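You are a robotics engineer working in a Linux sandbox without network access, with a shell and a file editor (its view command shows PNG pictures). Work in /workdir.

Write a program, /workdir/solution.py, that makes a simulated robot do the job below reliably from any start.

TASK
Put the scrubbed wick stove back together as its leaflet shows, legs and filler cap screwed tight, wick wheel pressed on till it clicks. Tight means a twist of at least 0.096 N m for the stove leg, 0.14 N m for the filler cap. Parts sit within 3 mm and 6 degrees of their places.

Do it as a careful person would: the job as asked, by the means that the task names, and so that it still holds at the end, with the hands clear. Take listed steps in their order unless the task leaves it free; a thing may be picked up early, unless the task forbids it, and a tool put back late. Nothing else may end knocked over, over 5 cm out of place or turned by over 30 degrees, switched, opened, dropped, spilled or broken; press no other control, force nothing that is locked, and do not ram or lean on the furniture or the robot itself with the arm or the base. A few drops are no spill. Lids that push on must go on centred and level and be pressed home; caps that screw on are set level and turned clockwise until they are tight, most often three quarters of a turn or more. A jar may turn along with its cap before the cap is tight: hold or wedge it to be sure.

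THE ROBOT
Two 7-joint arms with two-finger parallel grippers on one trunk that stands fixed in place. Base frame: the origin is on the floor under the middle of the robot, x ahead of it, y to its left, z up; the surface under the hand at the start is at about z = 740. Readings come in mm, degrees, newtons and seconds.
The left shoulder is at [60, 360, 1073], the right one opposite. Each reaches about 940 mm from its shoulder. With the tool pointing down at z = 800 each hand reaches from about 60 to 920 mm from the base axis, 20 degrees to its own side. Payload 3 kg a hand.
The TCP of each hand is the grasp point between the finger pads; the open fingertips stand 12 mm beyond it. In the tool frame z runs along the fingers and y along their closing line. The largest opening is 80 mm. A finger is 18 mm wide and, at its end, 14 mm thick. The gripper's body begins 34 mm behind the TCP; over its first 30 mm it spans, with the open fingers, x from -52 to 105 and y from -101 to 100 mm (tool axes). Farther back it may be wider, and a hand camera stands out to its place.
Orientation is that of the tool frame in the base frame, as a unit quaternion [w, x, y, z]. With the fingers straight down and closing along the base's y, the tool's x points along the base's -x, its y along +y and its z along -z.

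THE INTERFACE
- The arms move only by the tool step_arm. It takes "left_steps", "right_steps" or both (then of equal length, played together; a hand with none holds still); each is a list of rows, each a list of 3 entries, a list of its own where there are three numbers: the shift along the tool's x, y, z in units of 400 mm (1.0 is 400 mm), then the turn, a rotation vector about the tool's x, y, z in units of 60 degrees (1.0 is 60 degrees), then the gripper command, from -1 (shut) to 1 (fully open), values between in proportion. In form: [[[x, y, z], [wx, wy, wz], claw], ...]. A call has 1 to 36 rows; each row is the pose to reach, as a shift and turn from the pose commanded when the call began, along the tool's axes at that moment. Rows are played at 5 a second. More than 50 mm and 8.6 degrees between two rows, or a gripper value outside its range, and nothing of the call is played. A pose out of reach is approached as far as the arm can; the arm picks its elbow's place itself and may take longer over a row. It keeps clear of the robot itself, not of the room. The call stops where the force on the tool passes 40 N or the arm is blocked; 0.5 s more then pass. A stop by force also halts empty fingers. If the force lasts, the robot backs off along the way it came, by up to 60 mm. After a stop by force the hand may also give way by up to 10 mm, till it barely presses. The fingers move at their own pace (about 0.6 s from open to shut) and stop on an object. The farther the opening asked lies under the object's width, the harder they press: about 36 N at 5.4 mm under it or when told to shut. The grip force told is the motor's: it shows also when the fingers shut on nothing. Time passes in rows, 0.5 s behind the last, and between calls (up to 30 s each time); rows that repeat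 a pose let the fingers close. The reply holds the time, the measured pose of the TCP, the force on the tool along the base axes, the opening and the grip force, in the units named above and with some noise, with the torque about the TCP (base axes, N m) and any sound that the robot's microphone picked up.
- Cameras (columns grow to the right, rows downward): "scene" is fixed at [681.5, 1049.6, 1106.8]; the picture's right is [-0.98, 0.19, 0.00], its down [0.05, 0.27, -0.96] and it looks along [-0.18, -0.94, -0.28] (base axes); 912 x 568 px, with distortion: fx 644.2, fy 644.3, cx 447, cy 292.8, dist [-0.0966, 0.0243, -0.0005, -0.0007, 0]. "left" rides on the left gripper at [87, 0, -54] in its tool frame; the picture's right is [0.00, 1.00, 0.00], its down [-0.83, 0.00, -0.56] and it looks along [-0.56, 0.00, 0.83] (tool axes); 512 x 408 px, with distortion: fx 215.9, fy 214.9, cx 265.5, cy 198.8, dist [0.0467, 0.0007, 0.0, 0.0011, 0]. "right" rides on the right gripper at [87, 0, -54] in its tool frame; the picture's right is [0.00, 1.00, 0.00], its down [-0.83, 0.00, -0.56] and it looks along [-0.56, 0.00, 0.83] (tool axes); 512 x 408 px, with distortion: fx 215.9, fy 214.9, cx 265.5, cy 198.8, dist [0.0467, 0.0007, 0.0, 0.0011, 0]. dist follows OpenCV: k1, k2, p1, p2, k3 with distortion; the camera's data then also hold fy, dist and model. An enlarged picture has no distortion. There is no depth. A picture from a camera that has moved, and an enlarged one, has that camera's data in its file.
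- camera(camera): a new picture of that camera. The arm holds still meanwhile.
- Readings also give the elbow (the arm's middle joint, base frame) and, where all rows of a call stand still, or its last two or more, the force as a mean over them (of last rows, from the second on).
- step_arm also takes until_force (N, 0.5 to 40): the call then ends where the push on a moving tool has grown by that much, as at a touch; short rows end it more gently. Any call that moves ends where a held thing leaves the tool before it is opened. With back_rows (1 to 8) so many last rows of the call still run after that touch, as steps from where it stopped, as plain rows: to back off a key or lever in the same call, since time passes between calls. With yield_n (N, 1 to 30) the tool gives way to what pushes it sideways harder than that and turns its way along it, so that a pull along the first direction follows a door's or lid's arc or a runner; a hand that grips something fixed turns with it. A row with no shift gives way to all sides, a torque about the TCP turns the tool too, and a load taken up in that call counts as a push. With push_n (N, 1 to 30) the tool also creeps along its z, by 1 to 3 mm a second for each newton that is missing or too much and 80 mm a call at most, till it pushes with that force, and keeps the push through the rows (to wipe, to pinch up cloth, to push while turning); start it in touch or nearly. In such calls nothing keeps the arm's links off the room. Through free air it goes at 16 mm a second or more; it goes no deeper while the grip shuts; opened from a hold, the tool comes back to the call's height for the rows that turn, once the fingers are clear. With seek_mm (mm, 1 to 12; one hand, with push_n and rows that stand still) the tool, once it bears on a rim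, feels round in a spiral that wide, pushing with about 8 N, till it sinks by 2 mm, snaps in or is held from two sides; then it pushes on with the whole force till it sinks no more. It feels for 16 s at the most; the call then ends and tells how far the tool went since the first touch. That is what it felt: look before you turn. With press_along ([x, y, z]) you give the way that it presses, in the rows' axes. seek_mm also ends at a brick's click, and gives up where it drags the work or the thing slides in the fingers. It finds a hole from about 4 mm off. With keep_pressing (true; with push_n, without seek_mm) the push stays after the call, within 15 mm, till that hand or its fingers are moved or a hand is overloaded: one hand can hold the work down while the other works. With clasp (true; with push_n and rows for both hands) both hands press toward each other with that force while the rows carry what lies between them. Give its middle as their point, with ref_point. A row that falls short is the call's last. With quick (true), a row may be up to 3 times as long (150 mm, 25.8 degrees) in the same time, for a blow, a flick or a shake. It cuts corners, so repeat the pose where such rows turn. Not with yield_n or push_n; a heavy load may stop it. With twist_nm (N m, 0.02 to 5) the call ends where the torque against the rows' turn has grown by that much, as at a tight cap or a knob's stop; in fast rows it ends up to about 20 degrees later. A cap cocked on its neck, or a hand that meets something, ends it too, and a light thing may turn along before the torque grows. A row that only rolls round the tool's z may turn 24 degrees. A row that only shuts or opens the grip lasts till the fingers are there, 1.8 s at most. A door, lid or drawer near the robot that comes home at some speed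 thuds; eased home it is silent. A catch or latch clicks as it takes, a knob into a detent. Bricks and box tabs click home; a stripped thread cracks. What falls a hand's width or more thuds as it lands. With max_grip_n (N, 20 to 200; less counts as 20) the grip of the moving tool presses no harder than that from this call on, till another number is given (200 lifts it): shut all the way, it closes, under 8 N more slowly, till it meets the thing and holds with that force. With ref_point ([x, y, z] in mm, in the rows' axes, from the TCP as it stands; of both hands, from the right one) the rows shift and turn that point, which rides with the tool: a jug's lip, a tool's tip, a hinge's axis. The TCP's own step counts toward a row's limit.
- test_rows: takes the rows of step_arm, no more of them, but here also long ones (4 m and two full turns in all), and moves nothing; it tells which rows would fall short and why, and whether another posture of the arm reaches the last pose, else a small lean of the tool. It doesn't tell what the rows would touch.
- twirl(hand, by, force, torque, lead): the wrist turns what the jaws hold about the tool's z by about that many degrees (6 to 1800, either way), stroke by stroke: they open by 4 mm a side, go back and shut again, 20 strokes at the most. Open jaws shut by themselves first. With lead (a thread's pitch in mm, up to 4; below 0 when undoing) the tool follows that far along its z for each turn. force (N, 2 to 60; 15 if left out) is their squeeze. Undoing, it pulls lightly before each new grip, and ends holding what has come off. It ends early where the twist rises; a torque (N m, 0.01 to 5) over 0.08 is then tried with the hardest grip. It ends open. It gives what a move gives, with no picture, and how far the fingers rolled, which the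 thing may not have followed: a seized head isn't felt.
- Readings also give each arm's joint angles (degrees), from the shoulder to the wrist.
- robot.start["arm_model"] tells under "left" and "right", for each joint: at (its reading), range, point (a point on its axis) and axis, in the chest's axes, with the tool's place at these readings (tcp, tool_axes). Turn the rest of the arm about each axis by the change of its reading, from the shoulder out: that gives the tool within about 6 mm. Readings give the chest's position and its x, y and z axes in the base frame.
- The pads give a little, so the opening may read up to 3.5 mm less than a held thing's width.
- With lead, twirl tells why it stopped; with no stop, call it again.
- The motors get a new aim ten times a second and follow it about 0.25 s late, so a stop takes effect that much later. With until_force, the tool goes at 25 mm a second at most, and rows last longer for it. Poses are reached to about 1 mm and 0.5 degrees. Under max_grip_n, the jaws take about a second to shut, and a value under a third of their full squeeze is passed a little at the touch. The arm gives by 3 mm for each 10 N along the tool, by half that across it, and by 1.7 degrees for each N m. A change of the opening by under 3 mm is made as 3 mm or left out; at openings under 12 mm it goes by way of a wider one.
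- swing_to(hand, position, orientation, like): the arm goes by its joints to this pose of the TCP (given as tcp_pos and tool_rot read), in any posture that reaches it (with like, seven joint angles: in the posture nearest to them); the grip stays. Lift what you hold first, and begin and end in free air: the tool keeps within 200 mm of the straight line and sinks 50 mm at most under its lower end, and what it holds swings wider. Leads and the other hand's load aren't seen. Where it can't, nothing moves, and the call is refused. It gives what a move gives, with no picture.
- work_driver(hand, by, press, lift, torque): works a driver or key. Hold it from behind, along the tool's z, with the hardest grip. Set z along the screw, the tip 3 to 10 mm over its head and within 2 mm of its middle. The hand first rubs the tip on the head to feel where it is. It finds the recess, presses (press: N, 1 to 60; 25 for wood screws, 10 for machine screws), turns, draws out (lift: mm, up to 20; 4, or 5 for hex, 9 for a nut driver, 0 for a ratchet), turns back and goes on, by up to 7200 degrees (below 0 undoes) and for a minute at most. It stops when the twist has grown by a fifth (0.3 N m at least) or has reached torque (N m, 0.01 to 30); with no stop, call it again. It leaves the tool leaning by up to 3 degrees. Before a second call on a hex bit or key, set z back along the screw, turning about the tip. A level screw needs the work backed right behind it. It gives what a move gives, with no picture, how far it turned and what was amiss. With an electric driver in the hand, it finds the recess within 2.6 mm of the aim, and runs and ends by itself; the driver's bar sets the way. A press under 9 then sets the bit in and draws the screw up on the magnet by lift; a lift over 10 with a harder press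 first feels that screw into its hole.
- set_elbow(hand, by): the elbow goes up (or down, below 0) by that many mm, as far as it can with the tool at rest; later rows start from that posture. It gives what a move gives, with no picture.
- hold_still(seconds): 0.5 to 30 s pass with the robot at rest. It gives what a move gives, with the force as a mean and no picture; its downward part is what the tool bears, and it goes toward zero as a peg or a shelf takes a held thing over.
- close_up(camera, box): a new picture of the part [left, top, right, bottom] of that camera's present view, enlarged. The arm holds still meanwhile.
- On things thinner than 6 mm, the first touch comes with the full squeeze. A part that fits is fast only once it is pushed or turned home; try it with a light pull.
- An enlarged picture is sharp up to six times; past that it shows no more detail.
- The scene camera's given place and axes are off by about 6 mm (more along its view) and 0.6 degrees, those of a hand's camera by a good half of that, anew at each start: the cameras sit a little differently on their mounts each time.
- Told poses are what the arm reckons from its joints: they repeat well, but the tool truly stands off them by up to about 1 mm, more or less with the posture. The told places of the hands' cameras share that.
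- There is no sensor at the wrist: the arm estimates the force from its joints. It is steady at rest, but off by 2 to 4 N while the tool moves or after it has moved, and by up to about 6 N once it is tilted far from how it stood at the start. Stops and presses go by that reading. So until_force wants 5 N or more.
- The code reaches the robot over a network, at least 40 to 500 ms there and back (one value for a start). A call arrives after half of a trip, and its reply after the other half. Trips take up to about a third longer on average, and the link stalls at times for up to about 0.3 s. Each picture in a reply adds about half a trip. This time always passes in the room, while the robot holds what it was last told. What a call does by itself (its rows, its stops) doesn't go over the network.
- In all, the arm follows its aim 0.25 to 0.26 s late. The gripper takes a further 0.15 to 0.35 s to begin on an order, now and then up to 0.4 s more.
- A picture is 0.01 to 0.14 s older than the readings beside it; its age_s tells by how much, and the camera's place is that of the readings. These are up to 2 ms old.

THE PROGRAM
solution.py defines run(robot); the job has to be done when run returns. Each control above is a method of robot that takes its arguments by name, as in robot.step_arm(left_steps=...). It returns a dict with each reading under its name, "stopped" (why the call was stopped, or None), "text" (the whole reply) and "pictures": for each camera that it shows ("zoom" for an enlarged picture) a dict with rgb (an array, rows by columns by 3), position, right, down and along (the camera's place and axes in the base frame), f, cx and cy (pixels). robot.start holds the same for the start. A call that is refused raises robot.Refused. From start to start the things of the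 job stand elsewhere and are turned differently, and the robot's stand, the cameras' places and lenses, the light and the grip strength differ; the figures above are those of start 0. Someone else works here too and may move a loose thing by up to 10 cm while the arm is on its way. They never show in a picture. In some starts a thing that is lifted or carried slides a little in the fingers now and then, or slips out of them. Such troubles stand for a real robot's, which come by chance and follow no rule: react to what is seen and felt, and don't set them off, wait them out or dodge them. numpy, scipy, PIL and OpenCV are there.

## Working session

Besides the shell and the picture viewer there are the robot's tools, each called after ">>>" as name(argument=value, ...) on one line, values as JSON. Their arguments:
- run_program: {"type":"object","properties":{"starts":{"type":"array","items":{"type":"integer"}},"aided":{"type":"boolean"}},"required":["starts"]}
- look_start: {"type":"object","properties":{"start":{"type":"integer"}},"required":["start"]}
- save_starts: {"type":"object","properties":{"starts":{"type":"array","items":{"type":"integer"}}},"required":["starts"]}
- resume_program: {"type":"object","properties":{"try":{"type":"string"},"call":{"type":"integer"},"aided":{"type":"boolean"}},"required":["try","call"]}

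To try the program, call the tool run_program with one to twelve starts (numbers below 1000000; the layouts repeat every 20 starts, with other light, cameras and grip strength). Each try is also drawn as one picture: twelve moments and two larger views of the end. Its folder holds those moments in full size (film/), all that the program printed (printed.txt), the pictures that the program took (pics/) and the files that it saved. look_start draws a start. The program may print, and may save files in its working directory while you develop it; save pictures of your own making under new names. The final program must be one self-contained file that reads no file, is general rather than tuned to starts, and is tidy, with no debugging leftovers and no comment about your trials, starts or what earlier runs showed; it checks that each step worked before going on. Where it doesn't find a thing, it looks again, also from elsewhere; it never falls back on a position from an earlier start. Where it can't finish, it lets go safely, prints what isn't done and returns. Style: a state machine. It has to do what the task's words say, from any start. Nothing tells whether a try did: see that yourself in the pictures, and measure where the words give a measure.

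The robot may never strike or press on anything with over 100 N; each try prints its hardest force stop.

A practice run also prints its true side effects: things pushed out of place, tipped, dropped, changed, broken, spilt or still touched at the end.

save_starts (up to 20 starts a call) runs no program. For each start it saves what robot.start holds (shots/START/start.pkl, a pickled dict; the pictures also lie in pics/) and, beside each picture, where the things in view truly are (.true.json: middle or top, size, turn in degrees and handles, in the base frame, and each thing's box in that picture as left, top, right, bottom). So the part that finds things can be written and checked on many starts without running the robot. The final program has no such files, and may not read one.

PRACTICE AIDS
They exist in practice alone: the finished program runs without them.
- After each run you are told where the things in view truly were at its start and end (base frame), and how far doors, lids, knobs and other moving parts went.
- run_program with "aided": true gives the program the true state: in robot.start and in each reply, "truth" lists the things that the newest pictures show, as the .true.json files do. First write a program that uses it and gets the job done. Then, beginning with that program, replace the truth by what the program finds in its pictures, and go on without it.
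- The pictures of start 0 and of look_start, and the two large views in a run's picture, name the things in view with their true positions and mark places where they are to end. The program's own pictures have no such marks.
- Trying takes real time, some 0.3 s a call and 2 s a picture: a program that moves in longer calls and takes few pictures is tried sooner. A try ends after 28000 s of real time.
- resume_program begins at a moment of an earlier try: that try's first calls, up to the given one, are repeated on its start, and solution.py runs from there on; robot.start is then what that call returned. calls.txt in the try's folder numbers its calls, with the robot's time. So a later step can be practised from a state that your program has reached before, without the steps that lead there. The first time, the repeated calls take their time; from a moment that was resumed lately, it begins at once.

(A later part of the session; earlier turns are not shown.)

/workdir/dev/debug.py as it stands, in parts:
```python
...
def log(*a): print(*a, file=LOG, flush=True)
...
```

>>> run_program(starts=[0,3,5,8])

```text
start 0: the program ran to its end; ended at 598 s after 203 calls; force stops 0; side effects: stove leg1 is still touched; picture: runs/017_start0/film.png
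truly, at the start (base frame, mm): brass wick holder middle [534.0, 316.0, 770.0], turned -107.0 degrees; brass wick holder middle [570.0, 298.0, 770.0], turned 176.0 degrees; brass wick holder middle [510.0, 492.0, 760.0], turned -1.0 degrees; brass wick holder middle [458.0, 196.0, 770.0], turned 116.0 degrees; brass wick holder middle [426.0, 372.0, 760.0], turned 0.0 degrees; brass wick holder middle [519.0, 230.0, 770.0], turned -107.0 degrees; wick trough middle [525.0, -155.0, 762.0], turned -90.0 degrees; narrow flame sleeve middle [643.0, 227.0, 785.0], turned -118.0 degrees; wide flame sleeve middle [760.0, 154.0, 786.0], turned -113.0 degrees; chimney jacket middle [756.0, 5.0, 798.0], turned 93.0 degrees; flame spreader middle [495.0, -280.0, 762.0], turned -90.0 degrees; stove top plate middle [725.0, 421.0, 757.0], turned 89.0 degrees; pot stand middle [736.0, -364.0, 766.0], turned -4.0 degrees; fuel strainer middle [571.0, -273.0, 761.0], turned -128.0 degrees; stove leg middle [495.0, 350.0, 823.0], turned -90.0 degrees; stove leg middle [495.0, 400.0, 823.0], turned -90.0 degrees
truly, at the end (base frame, mm): brass wick holder middle [534.0, 316.0, 770.0], turned -107.0 degrees; brass wick holder middle [570.0, 298.0, 770.0], turned 176.0 degrees; brass wick holder middle [510.0, 492.0, 760.0], turned -1.0 degrees; brass wick holder middle [428.0, 194.0, 751.0], turned 71.0 degrees; brass wick holder middle [426.0, 372.0, 760.0], turned 0.0 degrees; brass wick holder middle [519.0, 230.0, 770.0], turned -107.0 degrees; wick trough middle [639.0, 124.0, 762.0], turned 3.0 degrees; narrow flame sleeve middle [643.0, 227.0, 785.0], turned -118.0 degrees; wide flame sleeve middle [760.0, 154.0, 786.0], turned -113.0 degrees; chimney jacket middle [756.0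, 5.0, 798.0], turned 93.0 degrees; flame spreader middle [495.0, -280.0, 762.0], turned -90.0 degrees; stove top plate middle [725.0, 421.0, 757.0], turned 89.0 degrees; pot stand middle [736.0, -364.0, 766.0], turned -4.0 degrees; fuel strainer middle [571.0, -273.0, 761.0], turned -128.0 degrees; stove leg middle [533.0, -445.0, 1156.0], turned -138.0 degrees; stove leg middle [417.0, -375.0, 1233.0], turned -130.0 degrees
wick trough: 0.4 mm, 0 degrees off
leg: 1.8 mm, 0 degrees off
verify: the leg does not show in its place
carry: the right hand met something
carry: the right hand met something
not done: 2 x leg
not done: 1 x narrow sleeve
not done: 1 x wide sleeve
not done: 1 x jacket
not done: 1 x flame spreader
not done: 1 x top plate
not done: 1 x pot stand

start 3: the program ran to its end; ended at 1138 s after 386 calls; force stops 0; side effects: none; picture: runs/017_start3/film.png
truly, at the start (base frame, mm): brass wick holder middle [373.0, 123.0, 770.0], turned 14.0 degrees; brass wick holder middle [317.0, 218.0, 746.0], turned 94.0 degrees; brass wick holder middle [365.0, 223.0, 770.0], turned -147.0 degrees; brass wick holder middle [353.0, 166.0, 770.0], turned 52.0 degrees; brass wick holder middle [326.0, 120.0, 760.0], turned 171.0 degrees; brass wick holder middle [358.0, 397.0, 760.0], turned 98.0 degrees; wick trough middle [362.0, -291.0, 762.0], turned 165.0 degrees; narrow flame sleeve middle [623.0, -52.0, 785.0], turned -144.0 degrees; wide flame sleeve middle [642.0, 84.0, 786.0], turned 174.0 degrees; chimney jacket middle [648.0, -220.0, 798.0], turned 70.0 degrees; flame spreader middle [416.0, -503.0, 760.0], turned 21.0 degrees; stove top plate middle [599.0, 265.0, 757.0], turned -90.0 degrees; pot stand middle [648.0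, -467.0, 765.0], turned 45.0 degrees; fuel strainer middle [488.0, -504.0, 751.0], turned -94.0 degrees; stove leg middle [395.0, 250.0, 823.0], turned -90.0 degrees; stove leg middle [395.0, 300.0, 823.0], turned -90.0 degrees
truly, at the end (base frame, mm): brass wick holder middle [373.0, 123.0, 770.0], turned 14.0 degrees; brass wick holder middle [317.0, 218.0, 746.0], turned 94.0 degrees; brass wick holder middle [365.0, 223.0, 770.0], turned -147.0 degrees; brass wick holder middle [353.0, 166.0, 770.0], turned 52.0 degrees; brass wick holder middle [326.0, 120.0, 760.0], turned 171.0 degrees; brass wick holder middle [358.0, 397.0, 760.0], turned 98.0 degrees; wick trough middle [454.0, -54.0, 834.0], turned 150.0 degrees; narrow flame sleeve middle [454.0, -54.0, 861.0], turned -123.0 degrees; wide flame sleeve middle [454.0, -54.0, 862.0], turned 175.0 degrees; chimney jacket middle [454.0, -54.0, 874.0], turned 71.0 degrees; flame spreader middle [453.0, -54.0, 901.0], turned -7.0 degrees; stove top plate middle [455.0, -55.0, 945.0], turned -89.0 degrees; pot stand middle [455.0, -55.0, 956.0], turned 31.0 degrees; fuel strainer middle [488.0, -504.0, 751.0], turned -94.0 degrees; stove leg middle [544.0, -54.0, 875.0], turned -87.0 degrees; stove leg middle [410.0, -133.0, 875.0], turned -92.0 degrees
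wick trough: 1.2 mm, 0 degrees off
leg: 1.8 mm, 1 degrees off
leg: 1.6 mm, 1 degrees off
leg: 1.1 mm, 0 degrees off
narrow sleeve: 3.2 mm, 2 degrees off
narrow sleeve: 2.8 mm, 2 degrees off
wide sleeve: 2.3 mm, 1 degrees off
jacket: 1.3 mm, 0 degrees off
flame spreader: 0.8 mm, 0 degrees off
top plate: 2.0 mm, 0 degrees off
pot stand: 1.5 mm, 1 degrees off

start 5: the program ran to its end; ended at 785 s after 263 calls; force stops 0; side effects: none; picture: runs/017_start5/film.png
truly, at the start (base frame, mm): brass wick holder middle [679.0, 271.0, 770.0], turned -165.0 degrees; brass wick holder middle [651.0, 242.0, 770.0], turned -90.0 degrees; brass wick holder middle [603.0, 476.0, 770.0], turned -5.0 degrees; brass wick holder middle [630.0, 191.0, 770.0], turned 127.0 degrees; brass wick holder middle [507.0, 403.0, 770.0], turned -84.0 degrees; brass wick holder middle [688.0, 212.0, 770.0], turned -97.0 degrees; wick trough middle [575.0, -155.0, 762.0], turned -90.0 degrees; narrow flame sleeve middle [868.0, 19.0, 781.0], turned -87.0 degrees; wide flame sleeve middle [777.0, 244.0, 786.0], turned -172.0 degrees; chimney jacket middle [795.0, -100.0, 798.0], turned -94.0 degrees; flame spreader middle [589.0, -286.0, 762.0], turned 120.0 degrees; stove top plate middle [790.0, 435.0, 757.0], turned -89.0 degrees; pot stand middle [761.0, -288.0, 766.0], turned -176.0 degrees; fuel strainer middle [633.0, -408.0, 751.0], turned 106.0 degrees; stove leg middle [545.0, 350.0, 823.0], turned -90.0 degrees; stove leg middle [545.0, 400.0, 823.0], turned -90.0 degrees
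truly, at the end (base frame, mm): brass wick holder middle [679.0, 271.0, 770.0], turned -165.0 degrees; brass wick holder middle [651.0, 242.0, 770.0], turned -90.0 degrees; brass wick holder middle [603.0, 476.0, 770.0], turned -5.0 degrees; brass wick holder middle [630.0, 191.0, 770.0], turned 127.0 degrees; brass wick holder middle [507.0, 403.0, 770.0], turned -84.0 degrees; brass wick holder middle [688.0, 212.0, 770.0], turned -97.0 degrees; wick trough middle [605.0, 45.0, 834.0], turned -90.0 degrees; narrow flame sleeve middle [868.0, 19.0, 781.0], turned -87.0 degrees; wide flame sleeve middle [777.0, 244.0, 786.0], turned -172.0 degrees; chimney jacket middle [795.0, -100.0, 798.0], turned -94.0 degrees; flame spreader middle [589.0, -286.0, 762.0], turned 120.0 degrees; stove top plate middle [790.0, 435.0, 757.0], turned -89.0 degrees; pot stand middle [761.0, -288.0, 766.0], turned -176.0 degrees; fuel strainer middle [633.0, -408.0, 751.0], turned 106.0 degrees; stove leg middle [560.0, -33.0, 875.0], turned -91.0 degrees; stove leg middle [559.0, 123.0, 875.0], turned -82.0 degrees
wick trough: 1.0 mm, 0 degrees off
leg: 1.1 mm, 0 degrees off
leg: 1.1 mm, 0 degrees off
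leg: 1.0 mm, 0 degrees off
plan: no way to take the narrow sleeve
plan: no way to take the narrow sleeve
plan: no way to take the narrow sleeve
not done: 1 x narrow sleeve
not done: 1 x wide sleeve
not done: 1 x jacket
not done: 1 x flame spreader
not done: 1 x top plate
not done: 1 x pot stand

start 8: the program ran to its end; ended at 1157 s after 406 calls; force stops 0; side effects: none; picture: runs/017_start8/film.png
truly, at the start (base frame, mm): brass wick holder middle [478.0, 210.0, 770.0], turned 72.0 degrees; brass wick holder middle [379.0, 319.0, 760.0], turned -173.0 degrees; brass wick holder middle [554.0, 133.0, 770.0], turned 49.0 degrees; brass wick holder middle [406.0, 144.0, 770.0], turned -42.0 degrees; brass wick holder middle [405.0, 261.0, 770.0], turned -145.0 degrees; brass wick holder middle [440.0, 410.0, 746.0], turned 180.0 degrees; wick trough middle [475.0, -255.0, 762.0], turned -90.0 degrees; narrow flame sleeve middle [763.0, -64.0, 783.0], turned 117.0 degrees; wide flame sleeve middle [678.0, 73.0, 786.0], turned -90.0 degrees; chimney jacket middle [675.0, -200.0, 798.0], turned -90.0 degrees; flame spreader middle [377.0, -493.0, 759.0], turned -6.0 degrees; stove top plate middle [632.0, 267.0, 757.0], turned -90.0 degrees; pot stand middle [701.0, -436.0, 766.0], turned -58.0 degrees; fuel strainer middle [513.0, -508.0, 751.0], turned 172.0 degrees; stove leg middle [445.0, 250.0, 823.0], turned -90.0 degrees; stove leg middle [445.0, 300.0, 823.0], turned -90.0 degrees
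truly, at the end (base frame, mm): brass wick holder middle [478.0, 210.0, 770.0], turned 72.0 degrees; brass wick holder middle [379.0, 319.0, 760.0], turned -173.0 degrees; brass wick holder middle [554.0, 133.0, 770.0], turned 49.0 degrees; brass wick holder middle [406.0, 144.0, 770.0], turned -42.0 degrees; brass wick holder middle [405.0, 261.0, 770.0], turned -145.0 degrees; brass wick holder middle [440.0, 410.0, 746.0], turned 180.0 degrees; wick trough middle [504.0, -56.0, 834.0], turned -90.0 degrees; narrow flame sleeve middle [503.0, -56.0, 861.0], turned -161.0 degrees; wide flame sleeve middle [504.0, -55.0, 862.0], turned -97.0 degrees; chimney jacket middle [505.0, -55.0, 874.0], turned -86.0 degrees; flame spreader middle [376.0, -493.0, 758.0], turned -7.0 degrees; stove top plate middle [632.0, 267.0, 757.0], turned -90.0 degrees; pot stand middle [701.0, -436.0, 766.0], turned -58.0 degrees; fuel strainer middle [513.0, -508.0, 751.0], turned 172.0 degrees; stove leg middle [459.0, -133.0, 875.0], turned -83.0 degrees; stove leg middle [595.0, -56.0, 875.0], turned -80.0 degrees
wick trough: 0.9 mm, 0 degrees off
leg: 2.9 mm, 1 degrees off
leg: 2.3 mm, 1 degrees off
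leg: 1.3 mm, 1 degrees off
narrow sleeve: 1.1 mm, 1 degrees off
wide sleeve: 1.8 mm, 1 degrees off
carry: stopped in row 5 (right hand): the held thing left the tool; the commanded pose is now the measured one
locate: the jacket is not where it was
jacket: 0.7 mm, 0 degrees off
pick: stopped in row 3 (right hand): the arm was blocked (forearm on something outside); the commanded pose is now the measured one
survey: stopped in row 1 (right hand): the arm was blocked (forearm on something outside); the commanded pose is now the measured one
survey: the right arm fell short
not done: 1 x flame spreader
not done: 1 x top plate
not done: 1 x pot stand
finish: the right arm fell short
```

```bash
cd /workdir; for s in 0 3 5 8; do tail -n1 runs/017_start$s/log.txt; done; cat > dev/lg.sh <<'E'
#!/bin/bash
# lg.sh run from to
grep -v "^\[.*CHOOSE\|^\[.*RELEASE\|until_force': 18\|^\[.* PLAN" /workdir/runs/$1/log.txt | sed 's/step_arm //; s/until_force/uf/; s/stopped in row/row/; s/ (\(left\|right\) hand)//' | awk -v a=${2:-0} -v b=${3:-999} '/^\[/{n=substr($1,2)+0} n>=a&&n<=b' | cut -c1-${W:-200}
E
chmod +x dev/lg.sh; dev/lg.sh 017_start0
```

```text
END 598.1 1243
END 1137.3 1785
END 785.0 1549
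END 1156.7 1964
[0] #0 t0 r0 CALIBRATE 
    tank [554.98  45.55 748.94] 0.02753413481530004
[1] #40 t50 r43 SURVEY 
    p plate [725, 421, 756] 0 l0.88; jacket [756, 5, 798] 0 l0.75; t stand [736, -364, 764] 0 l0.88;  trough [525, -154, 760] 0 l0.85;  sleeve [761, 154, 786] 0 l0.72;  sleeve [644, 227, 784] 0 l0.63;
[3] #70 t122 r247 LOCATE wick trough
    at [ 524.93 -154.59  761.14] by [ 0.06 -0.1   1.45] tilt 0.0 like 0.97 7s
    right cost 2.6 yaw 50>50 lean 0>0 home True -> PICK
[5] #75 t131 r255 PICK wick trough
    last look [-0.07 -0.56 -0.  ] width 48.5 joints [ 20.  24.   4. 135.  -3.  22. -24.]
[6] #83 t151 r272 CARRY wick trough
    #86 in hand: shift [-0.13 -0.05  0.51] turn [ 0.   -0.03  0.05] support 0.92
    stove True [-0.19 -0.36] yaw 0.15 support 1.00
[7] #86 t159 r282 SEAT wick trough
    #89 in hand: shift [-0. -0. -0.] turn [-0.02  0.    0.01] support 0.91
    stove False [0. 0.] yaw 0.15 support 0.00
    #91 {'uf': 7} p[554.5, 45.3, 841.3] F[3.2, -0.1, -1.0] w48.5 
    left 0.5 side [-0.09  0.31] F [ 3.2 -0.1 -1. ]
[9] #93 t168 r291 VERIFY wick trough
    stove True [0.07 0.26] yaw 0.11 support 0.93
    sits [ 0.11  0.16 71.65] tilt 0.0 support 0.94
[11] #98 t178 r299 LOCATE leg
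    at [494.7  350.13 821.94] by [-0.24  0.25 -0.86] tilt 0.0 like 0.61 6s
    left cost 3.1 yaw -37>-40 lean 0>0 home True -> PICK
[13] #103 t187 r305 PICK leg
    last look [ 0.67 -0.13  0.  ] width 17.8 joints [  4.  -1.  -3. 150.   0.  31. -37.]
[14] #111 t203 r322 CARRY leg
    #114 in hand: shift [ 0.16 -1.17 -0.35] turn [ 0.59  0.22 -0.  ] support 0.74
    stove True [-0.55 -0.24] yaw 0.12 support 0.93
[15] #114 t211 r333 SEAT leg
    #117 in hand: shift [ 0.4  -0.12 -0.13] turn [ 0.06  0.09 -0.  ] support 0.74
    stove True [ 0.38 -0.2 ] yaw 0.20 support 0.91
    #119 {'uf': 7} p[645.1, 45.0, 930.1] F[-0.5, 0.9, 0.4] w17.8 row 7: touch
    left -2.5 side [ 0.85 -0.25] F [-0.5  0.9  0.4]
[16] #119 t218 r345 FASTEN leg
    #120 twirl {'hand': 'left', 'by': 1440, 'force': 15, 'torque': 0.14, 'lead': 1} p[645.1, 44.4, 927.5] F[0.3, -0.1, -1.4] w28.4 fingers rolled: 1100.0 | strokes: 7
    #121 twirl {'hand': 'left', 'by': 1440, 'force': 15, 'torque': 0.14, 'lead': 1} p[644.7, 44.9, 927.7] F[-2.2, -0.4, 0.1] w28.4 fingers rolled: 312.0 | strokes: 4 | stopped: the twist at the wrist 
    left -4.9 side [3.48 1.68] F [-2.2 -0.4  0.1]
[18] #122 t319 r612 VERIFY leg
    stove True [-0.41  0.25] yaw 0.18 support 0.96
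    sits [91.3  -1.22 52.29] tilt 0.5 support 0.82
[20] #126 t326 r618 LOCATE leg
    at [494.94 400.6  821.94] by [ 0.22  0.52 -0.59] tilt 0.0 like 0.63 7s
    left cost 3.1 yaw -41>-40 lean 0>0 home True -> PICK
[22] #131 t334 r625 PICK leg
    last look [ 0.4  -0.57 -0.  ] width 17.8 joints [ -2.  -1.  -3. 150.  -0.  31. -46.]
[23] #139 t350 r641 CARRY leg
    #142 in hand: shift [-0.24 -1.09 -0.04] turn [ 0.43 -0.09  0.  ] support 0.71
    stove True [0.41 0.05] yaw 0.21 support 0.84
[24] #142 t359 r651 SEAT leg
    #145 in hand: shift [ 0.63 -0.17 -0.05] turn [0.06 0.24 0.  ] support 0.72
    stove True [0.12 0.14] yaw 0.21 support 0.86
    #147 {'uf': 7} p[510.2, -32.9, 937.6] F[-0.9, 0.6, -1.4] w17.5 row 4: touch
    #148 {'push_n': 8, 'seek_mm': 4, 'press_along': [0.01, -0.01, 1.0]} p[505.0, -43.4, 930.8] F[-5.6, 6.6, 7.8] w17.5 the left tool went since the first touch: [-5.0, -10.2, -0.1]
    left -2.4 side [ -4.68 -10.83] F [-5.6  6.6  7.8]
[25] #148 t378 r708 FASTEN leg
    #149 twirl {'hand': 'left', 'by': 1440, 'force': 15, 'torque': 0.14, 'lead': 1} p[504.7, -42.6, 928.5] F[-0.2, 0.7, -0.7] w28.4 fingers rolled: 1120.0 | strokes: 7
    #150 twirl {'hand': 'left', 'by': 1440, 'force': 15, 'torque': 0.14, 'lead': 1} p[504.0, -43.1, 928.0] F[-0.3, 0.0, -1.5] w28.4 fingers rolled: 286.0 | strokes: 4 | stopped: the twist at the wrist
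    left -5.2 side [-5.08 -9.84] F [-0.3  0.  -1.5]
[27] #151 t478 r1039 VERIFY leg
    stove False [0. 0.] yaw 0.21 support 0.39
  !!!! the leg does not show in its place
[28] #155 t483 r1047 RECOVER leg
    #157 {'uf': 25} p[509.2, -23.5, 1076.2] F[0.1, -0.8, -1.1] w34.3 
[29] #157 t489 r1052 SURVEY 
    stove False [0. 0.] yaw 0.21 support 0.42
    stove True [ -4.48 -11.18] yaw -0.40 support 0.89
    p plate [725, 421, 756] 0 l0.89; jacket [757, 5, 797] 0 l0.75; t stand [736, -364, 764] 0 l0.87;  sleeve [761, 154, 785] 0 l0.80;  sleeve [644, 227, 784] 0 l0.69; preader [495, -280, 761] 0 l0.98;
[31] #186 t530 r1167 LOCATE leg
    at [505.15 -42.75 874.13] by [0.62 0.42 0.2 ] tilt 0.6 like 0.60 21s
    right cost 2.4 yaw 44>40 lean 1>0 home True -> PICK
[33] #191 t568 r1189 PICK leg
    last look [-0.1  0.2  0. ] width 17.8 joints [ 36.   9.  -0. 126.  -1.  45.  -8.]
[34] #198 t583 r1211 CARRY leg
    #200 {'uf': 12} p[505.3, 112.4, 1006.7] F[0.7, -0.3, -10.8] w17.5 row 11: touch
  !!!! the right hand met something
[35] #200 t588 r1227 RECOVER leg
[36] #200 t588 r1227 CARRY leg
    #202 {'uf': 12} p[630.6, -123.6, 1005.8] F[0.8, -1.1, -11.8] w17.5 row 11: touch
  !!!! the right hand met something
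[37] #202 t595 r1236 RECOVER leg
[38] #202 t595 r1236 FINISH leg
END 598.1 1243
```

View /workdir/runs/017_start0/film.png

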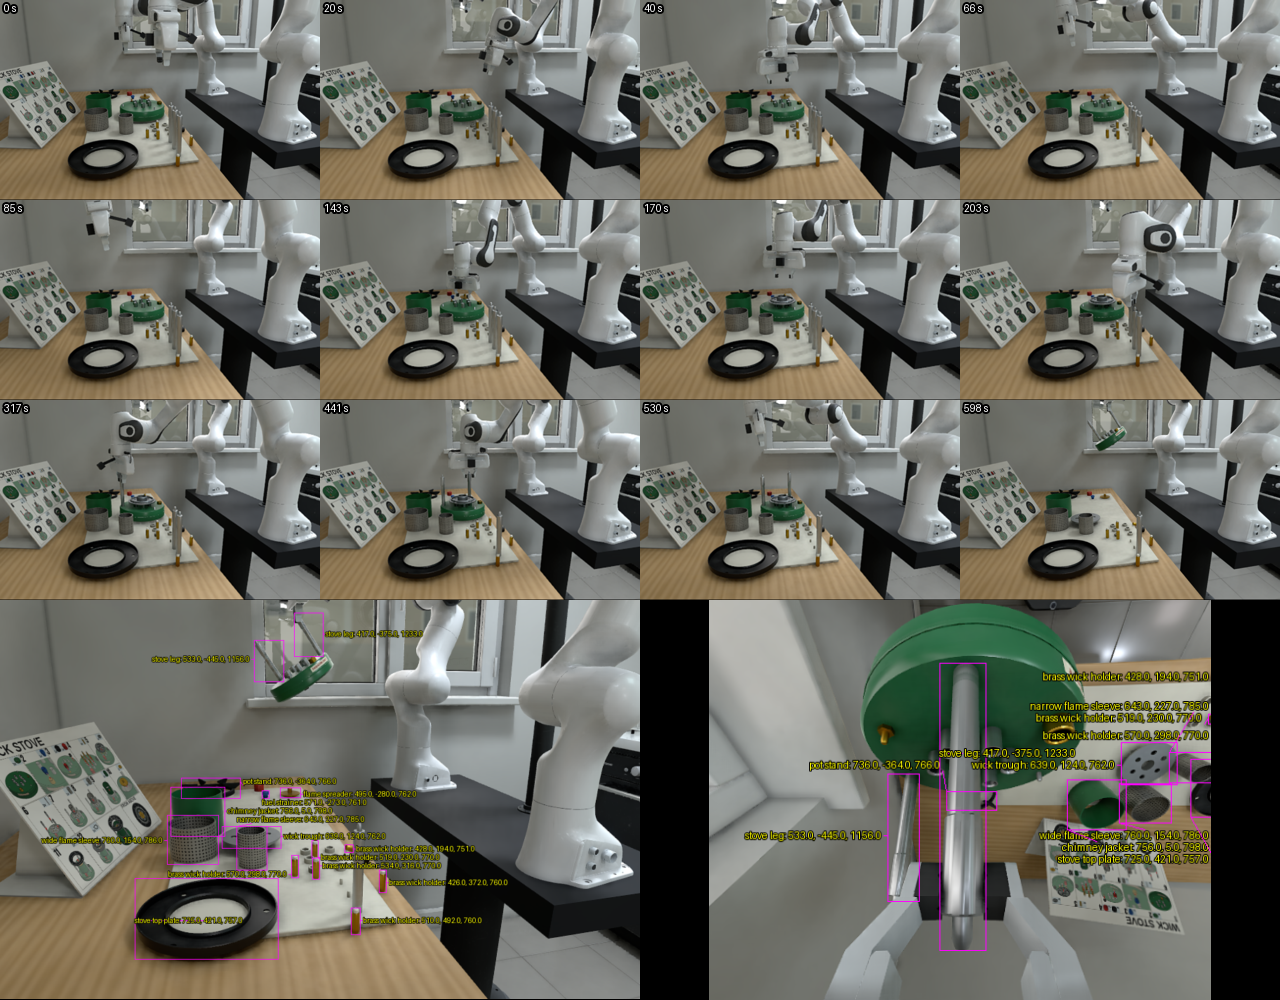

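```bash
cd /workdir; W=170 dev/lg.sh 017_start3 3
```

```text
[3] #70 t136 r217 LOCATE wick trough
    at [ 361.95 -291.23  762.45] by [-0.11  0.61  0.76] tilt 0.0 like 0.96 7s
    left cost 4.8 yaw -35>-50 lean 0>0 home True -> PICK
[5] #76 t153 r230 PICK wick trough
    last look [-0.96  1.44 -0.  ] width 48.8 joints [ 52.  52.  17.  83. -18.  47.  40.]
[6] #84 t175 r246 CARRY wick trough
    #87 in hand: shift [-1.06  0.06  1.23] turn [-0.08  0.06  0.09] support 0.91
    stove True [-0.16 -0.37] yaw 0.31 support 0.55
[7] #87 t183 r256 SEAT wick trough
    #90 in hand: shift [-0.03 -0.01  0.  ] turn [ 0.01 -0.03  0.02] support 0.93
    stove False [0. 0.] yaw 0.31 support 0.70
    #92 {'uf': 7} p[453.9, -54.0, 841.9] F[2.3, -0.3, -1.8] w48.8 
    left -0.5 side [-0.05  0.54] F [ 2.3 -0.3 -1.8]
[9] #94 t194 r265 VERIFY wick trough
    stove True [-0.29  1.22] yaw 0.11 support 1.00
    sits [ 0.1  -0.36 70.81] tilt 0.1 support 0.96
[11] #98 t202 r272 LOCATE leg
    at [395.27 251.02 823.39] by [ 1.99  0.21 -0.74] tilt 0.9 like 0.65 7s
    right cost 4.5 yaw 42>40 lean 1>0 home True -> PICK
[13] #104 t216 r283 PICK leg
    last look [ 0.04 -0.82  0.  ] width 17.5 joints [ 34.  42.  34.  91. -28.  55.  35.]
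[14] #112 t234 r303 CARRY leg
    #115 in hand: shift [ 1.13  0.98 -0.05] turn [-0.48  0.58  0.  ] support 0.67
    stove True [ 0.71 -0.83] yaw 0.21 support 1.00
[15] #115 t243 r313 SEAT leg
    #118 in hand: shift [0.6  0.04 0.05] turn [-0.02  0.3  -0.  ] support 0.71
    stove True [-0.11 -0.08] yaw 0.27 support 0.96
    #120 {'uf': 7} p[545.3, -53.9, 932.6] F[-1.5, 1.1, 0.0] w17.5 row 7: touch
    left -2.3 side [-0.03  0.46] F [-1.5  1.1  0. ]
[16] #120 t251 r323 FASTEN leg
    #121 twirl {'hand': 'right', 'by': 1440, 'force': 15, 'torque': 0.14, 'lead': 1} p[544.9, -53.8, 929.8] F[-0.3, 0.1, -0.1] w28.5 fingers rolled: 1000.0 | strokes: 7
    #122 twirl {'hand': 'right', 'by': 1440, 'force': 15, 'torque': 0.14, 'lead': 1} p[545.3, -54.1, 928.7] F[-1.0, -1.4, 1.2] w28.5 fingers rolled: 425.0 | strokes: 5 | 
    left -6.2 side [ 0.65 -1.49] F [-1.  -1.4  1.2]
[18] #123 t361 r583 VERIFY leg
    stove True [-0.1   0.38] yaw 0.10 support 0.93
    sits [90.08  1.69 51.52] tilt 0.6 support 0.85
[20] #128 t372 r591 LOCATE leg
    at [394.63 299.76 823.33] by [ 0.82 -0.49 -0.16] tilt 0.5 like 0.61 6s
    #134 test_rows right hand would fall short: row 15, 16 (row 15: the arm would meet the other arm; short by 18.0 mm and 0.0 degrees; another posture of the arm reache
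    #135 test_rows right hand would fall short: row 15, 16 (row 15: the arm would meet the other arm; short by 18.0 mm and 0.0 degrees; another posture of the arm reache
    #136 test_rows right hand would fall short: row 15, 16 (row 15: the arm would meet the other arm; short by 20.0 mm and 0.0 degrees; another posture of the arm reache
    #137 test_rows right hand would fall short: row 15, 16 (row 15: the arm would meet the other arm; short by 20.0 mm and 0.0 degrees; another posture of the arm reache
    #138 test_rows right hand would fall short: row 15, 16 (row 15: the arm would meet the other arm; short by 20.0 mm and 0.0 degrees; another posture of the arm reache
    #139 test_rows right hand would fall short: row 15, 16 (row 15: the arm would meet the other arm; short by 20.0 mm and 0.0 degrees; another posture of the arm reache
    left cost 5.4 yaw -56>-60 lean 1>0 home True -> PICK
[22] #140 t387 r608 PICK leg
    last look [-0.62  0.61 -0.  ] width 18.0 joints [-31. -23.  48. 165.  32.  34. -69.]
[23] #148 t405 r624 CARRY leg
    #151 in hand: shift [-0.24 -0.76  0.33] turn [ 0.52 -0.21  0.  ] support 0.66
    stove True [-0.37  0.81] yaw 0.16 support 0.91
[24] #151 t414 r634 SEAT leg
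    #154 in hand: shift [-0.24  1.26  0.11] turn [-0.47 -0.02  0.  ] support 0.55
    stove True [-0.18  0.04] yaw 0.34 support 0.94
    #156 {'uf': 7} p[409.9, -132.2, 932.1] F[1.9, 0.1, 1.8] w18.0 row 6: touch
    left -3.4 side [ 0.46 -0.43] F [1.9 0.1 1.8]
[25] #156 t423 r645 FASTEN leg
    #157 twirl {'hand': 'left', 'by': 1440, 'force': 15, 'torque': 0.14, 'lead': 1} p[410.0, -132.7, 928.5] F[1.8, -0.1, 0.3] w29.0 fingers rolled: 1070.0 | strokes: 7
    #158 twirl {'hand': 'left', 'by': 1440, 'force': 15, 'torque': 0.14, 'lead': 1} p[410.2, -132.8, 927.3] F[0.7, 0.3, 0.3] w28.8 fingers rolled: 312.0 | strokes: 4 | st
    left -8.2 side [ 0.22 -0.68] F [0.7 0.3 0.3]
[27] #159 t523 r897 VERIFY leg
    stove True [-0.37 -0.73] yaw 0.56 support 0.96
    sits [-45.35 -79.35  51.24] tilt 0.6 support 0.86
[29] #163 t531 r906 LOCATE leg
    at [394.21 349.86 823.35] by [ 0.58 -0.13 -0.02] tilt 0.6 like 0.64 10s
    left cost 5.9 yaw -83>-79 lean 1>0 home True -> PICK
[31] #168 t540 r917 PICK leg
    last look [ 0.07  0.26 -0.  ] width 17.8 joints [ -45.  -27.   55.  166.   39.   37. -108.]
[32] #176 t557 r941 CARRY leg
    #179 in hand: shift [ 0.23 -0.83  0.36] turn [0.41 0.03 0.  ] support 0.72
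    stove True [ 0.49 -0.18] yaw 0.38 support 0.86
[33] #179 t565 r953 SEAT leg
    #182 in hand: shift [ 0.68 -0.2   0.11] turn [0.08 0.3  0.  ] support 0.70
    stove True [-0.15  0.2 ] yaw 0.11 support 0.86
    #184 {'uf': 7} p[409.5, 23.5, 939.3] F[1.3, -1.3, 2.2] w17.8 row 3: touch
    #185 {'push_n': 8, 'seek_mm': 4, 'press_along': [0.0, -0.01, 1.0]} p[408.4, 23.6, 932.2] F[1.5, -1.3, 1.5] w17.8 the left tool went since the first touch: [-1.3, 0.1,
    left -3.1 side [-0.92 -0.48] F [ 1.5 -1.3  1.5]
[34] #185 t577 r985 FASTEN leg
    #186 twirl {'hand': 'left', 'by': 1440, 'force': 15, 'torque': 0.14, 'lead': 1} p[408.9, 23.0, 928.3] F[1.4, -1.0, -0.4] w28.5 fingers rolled: 1050.0 | strokes: 7
    #187 twirl {'hand': 'left', 'by': 1440, 'force': 15, 'torque': 0.14, 'lead': 1} p[408.0, 23.8, 926.3] F[0.9, -0.2, -0.3] w28.5 fingers rolled: 355.0 | strokes: 5 | st
    left -9.0 side [-1.33 -1.88] F [ 0.9 -0.2 -0.3]
[36] #188 t686 r1239 VERIFY leg
    stove True [ 0.26 -0.68] yaw 0.19 support 0.77
    sits [-44.59  77.21  51.25] tilt 0.5 support 0.81
[38] #192 t692 r1244 LOCATE narrow sleeve
    at [622.2  -52.36 785.25] by [-0.94 -0.86  1.  ] tilt 0.0 like 0.41 15s
    left cost 3.6 yaw -24>0 lean 0>0 home True -> PICK
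[40] #199 t707 r1262 PICK narrow sleeve
    last look [-0.22  0.16 -0.  ] width 55.5 joints [ 14.  46.  27.  90. -25.  50.  27.]
[41] #207 t728 r1280 CARRY narrow sleeve
    #210 in hand: shift [-0.78  0.49  1.54] turn [-0.32  0.24 -0.  ] support 0.94
    stove True [-0.74  1.04] yaw 0.26 support 0.93
[42] #210 t737 r1290 SEAT narrow sleeve
    #213 in hand: shift [-0.51 -0.05  0.27] turn [ 0.11 -0.12 -0.  ] support 0.94
    stove True [0.03 0.04] yaw 0.41 support 0.94
    #215 {'uf': 7} p[452.7, -54.5, 900.2] F[0.7, 0.3, 2.0] w55.5 
    left -0.0 side [ 0.11 -0.65] F [0.7 0.3 2. ]
[44] #217 t750 r1311 VERIFY narrow sleeve
    stove True [-0.27  0.  ] yaw 0.51 support 0.90
    sits [-1.94 -1.64 74.28] tilt 2.0 support 0.80
    left cost 4.9 yaw 5>1 lean 17>15 home True -> PICK
[46] #222 t758 r1320 PICK narrow sleeve
    last look [-0.2  -0.12  0.  ] width 55.2 joints [ 11.  25.  35. 113.  -1.  57.  50.]
[47] #230 t778 r1339 CARRY narrow sleeve
    #233 in hand: shift [-2.38  0.72 -0.5 ] turn [-0.83 -1.67 -0.  ] support 0.96
    stove True [-0.19  0.04] yaw 0.34 support 0.95
[48] #233 t783 r1348 SEAT narrow sleeve
    #236 in hand: shift [ 0.08 -0.05  0.02] turn [0.05 0.11 0.  ] support 0.97
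    stove True [-0.09  0.06] yaw 0.35 support 0.95
    #238 {'uf': 7} p[452.6, -54.0, 895.9] F[1.8, -0.5, 0.7] w55.2 
    left 0.4 side [ 0.01 -0.27] F [ 1.8 -0.5  0.7]
[50] #240 t796 r1363 VERIFY narrow sleeve
    stove True [-0.13 -0.12] yaw 0.31 support 0.87
    sits [-1.7  -0.87 74.29] tilt 1.8 support 0.80
[52] #244 t803 r1371 LOCATE wide sleeve
    at [641.73  83.57 786.25] by [-0.44 -0.83  1.67] tilt 0.0 like 0.44 10s
    left cost 5.0 yaw -0>0 lean 0>0 home True -> PICK
[54] #250 t816 r1387 PICK wide sleeve
    last look [-0.41  0.27 -0.  ] width 3.0 joints [  4.  32.  18. 111. -15.  39.  31.]
[55] #258 t836 r1404 CARRY wide sleeve
    #261 in hand: shift [0.2  0.47 0.43] turn [ 0.03  0.2  -0.04] support 0.59
    stove True [0.55 0.07] yaw 0.78 support 0.84
[56] #261 t844 r1416 SEAT wide sleeve
    #264 in hand: shift [-1.37  0.4   0.29] turn [-0.13 -0.48 -0.48] support 0.61
    stove True [-0.31  0.36] yaw 0.44 support 0.90
    #266 {'uf': 7} p[452.7, -6.5, 901.0] F[0.0, -1.0, 0.8] w3.0 
    left 0.2 side [ 0.23 -0.09] F [ 0.  -1.   0.8]
[58] #268 t858 r1437 VERIFY wide sleeve
    stove True [-0.12 -0.27] yaw 0.54 support 0.74
    sits [-0.31  0.57 74.09] tilt 0.7 support 0.85
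[60] #273 t872 r1450 LOCATE jacket
    at [ 647.84 -219.9   798.4 ] by [-0.45 -0.13  0.31] tilt 0.0 like 0.78 9s
    right cost 2.4 yaw 130>131 lean 0>0 home True -> PICK
[62] #278 t883 r1463 PICK jacket
    last look [ 0.94 -0.06 -0.  ] width 3.2 joints [  -6.   36.   24.  102.  -19.   47. -103.]
[63] #286 t901 r1481 CARRY jacket
    #289 in hand: shift [ 1.17 -1.17  0.82] turn [ 0.77  0.1  -0.61] support 0.93
    stove True [0.44 0.1 ] yaw 0.28 support 0.70
[64] #289 t906 r1490 SEAT jacket
    #292 in hand: shift [ 0.   -0.09 -0.03] turn [ 0.06 -0.01 -0.01] support 0.91
    stove True [ 0.28 -0.1 ] yaw 0.18 support 0.64
    #294 {'uf': 7} p[498.5, -16.8, 923.2] F[-1.6, -0.2, -2.4] w3.2 
    left 0.2 side [0.21 0.16] F [-1.6 -0.2 -2.4]
[66] #296 t926 r1516 VERIFY jacket
    stove True [-0.32 -0.08] yaw -0.05 support 0.65
    sits [ 0.35 -0.03 75.07] tilt 0.2 support 0.92
[68] #301 t933 r1523 LOCATE flame spreader
    at [ 416.19 -504.05  760.48] by [-0.29 -0.29  1.12] tilt 21.0 like 0.82 12s
    right cost 4.9 yaw 90>60 lean 21>0 home True -> PICK
[70] #307 t947 r1536 PICK flame spreader
    last look [ 0.01 -1.8  -0.  ] width 13.0 joints [ -19.   14.   -6.  149.   39.   33. -152.]
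[71] #315 t972 r1556 CARRY flame spreader
    #318 in hand: shift [-0.33 -0.05  0.61] turn [ 0.08 -0.92  0.  ] support 0.88
    stove True [0.09 0.06] yaw -0.07 support 0.75
[72] #318 t980 r1567 SEAT flame spreader
    #321 in hand: shift [0.07 0.02 0.45] turn [-0.04  0.73  0.  ] support 0.91
    stove True [-0.19 -0.01] yaw 0.32 support 0.74
    #323 {'uf': 7} p[452.7, -54.2, 914.9] F[-3.3, 0.6, 0.8] w13.0 
    left -0.1 side [-0.77 -0.07] F [-3.3  0.6  0.8]
[74] #325 t993 r1583 VERIFY flame spreader
    stove True [-0.09 -0.12] yaw -0.29 support 0.75
    sits [ -0.49   0.22 138.11] tilt 0.2 support 0.95
[76] #330 t1005 r1595 LOCATE top plate
    at [597.91 265.35 757.55] by [-0.51  0.6   1.24] tilt 0.0 like 0.89 11s
    left cost 2.4 yaw -50>-50 lean 0>0 home True -> PICK
[78] #335 t1015 r1608 PICK top plate
    last look [-0.26 -0.13 -0.  ] width 46.8 joints [-25.  40.  28. 113. -32.  35. -25.]
[79] #343 t1038 r1641 CARRY top plate
    #346 in hand: shift [0.57 0.15 0.09] turn [-0.14  0.59  0.42] support 0.75
    stove True [ 0.07 -0.22] yaw 0.60 support 0.74
[80] #346 t1045 r1655 SEAT top plate
    #349 in hand: shift [ 0.1   0.02 -0.1 ] turn [0.02 0.07 0.13] support 0.80
    stove True [-0.33 -0.19] yaw 0.81 support 0.76
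    #351 {'uf': 7} p[515.7, 1.3, 952.0] F[1.3, -0.7, -0.6] w46.8 
    left 0.6 side [-0.2   0.26] F [ 1.3 -0.7 -0.6]
[82] #353 t1056 r1678 VERIFY top plate
    stove True [-0.66  0.72] yaw 0.82 support 0.75
    sits [  0.78  -1.4  186.  ] tilt 0.2 support 0.80
[84] #358 t1072 r1691 LOCATE pot stand
    at [ 648.54 -467.44  765.04] by [-0.2   0.14  0.6 ] tilt 6.9 like 0.79 11s
    right cost 4.2 yaw 105>91 lean 7>0 home True -> PICK
[86] #363 t1083 r1705 PICK pot stand
    last look [ 0.44 -0.26 -0.  ] width 7.8 joints [-62.  40.  46. 123. -40.  40. -94.]
[87] #371 t1106 r1732 CARRY pot stand
    #374 in hand: shift [1.75 0.5  2.56] turn [-0.93  0.08  1.27] support 0.60
    stove True [ 1.19 -0.29] yaw 0.69 support 0.67
[88] #374 t1113 r1744 SEAT pot stand
    #377 in hand: shift [0.08 0.35 0.21] turn [-0.35 -0.36  0.92] support 0.49
    stove True [-0.13 -0.1 ] yaw 0.69 support 0.56
    #379 {'uf': 7} p[383.1, -55.5, 960.2] F[-1.2, -2.2, -1.8] w7.8 
    left 0.8 side [ 0.13 -0.57] F [-1.2 -2.2 -1.8]
[90] #381 t1126 r1775 VERIFY pot stand
    stove True [-0.05  0.06] yaw 0.38 support 0.76
    sits [  0.65  -0.6  188.66] tilt 0.1 support 0.83
[92] #385 t1132 r1782 FINISH pot stand
END 1137.3 1785
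```

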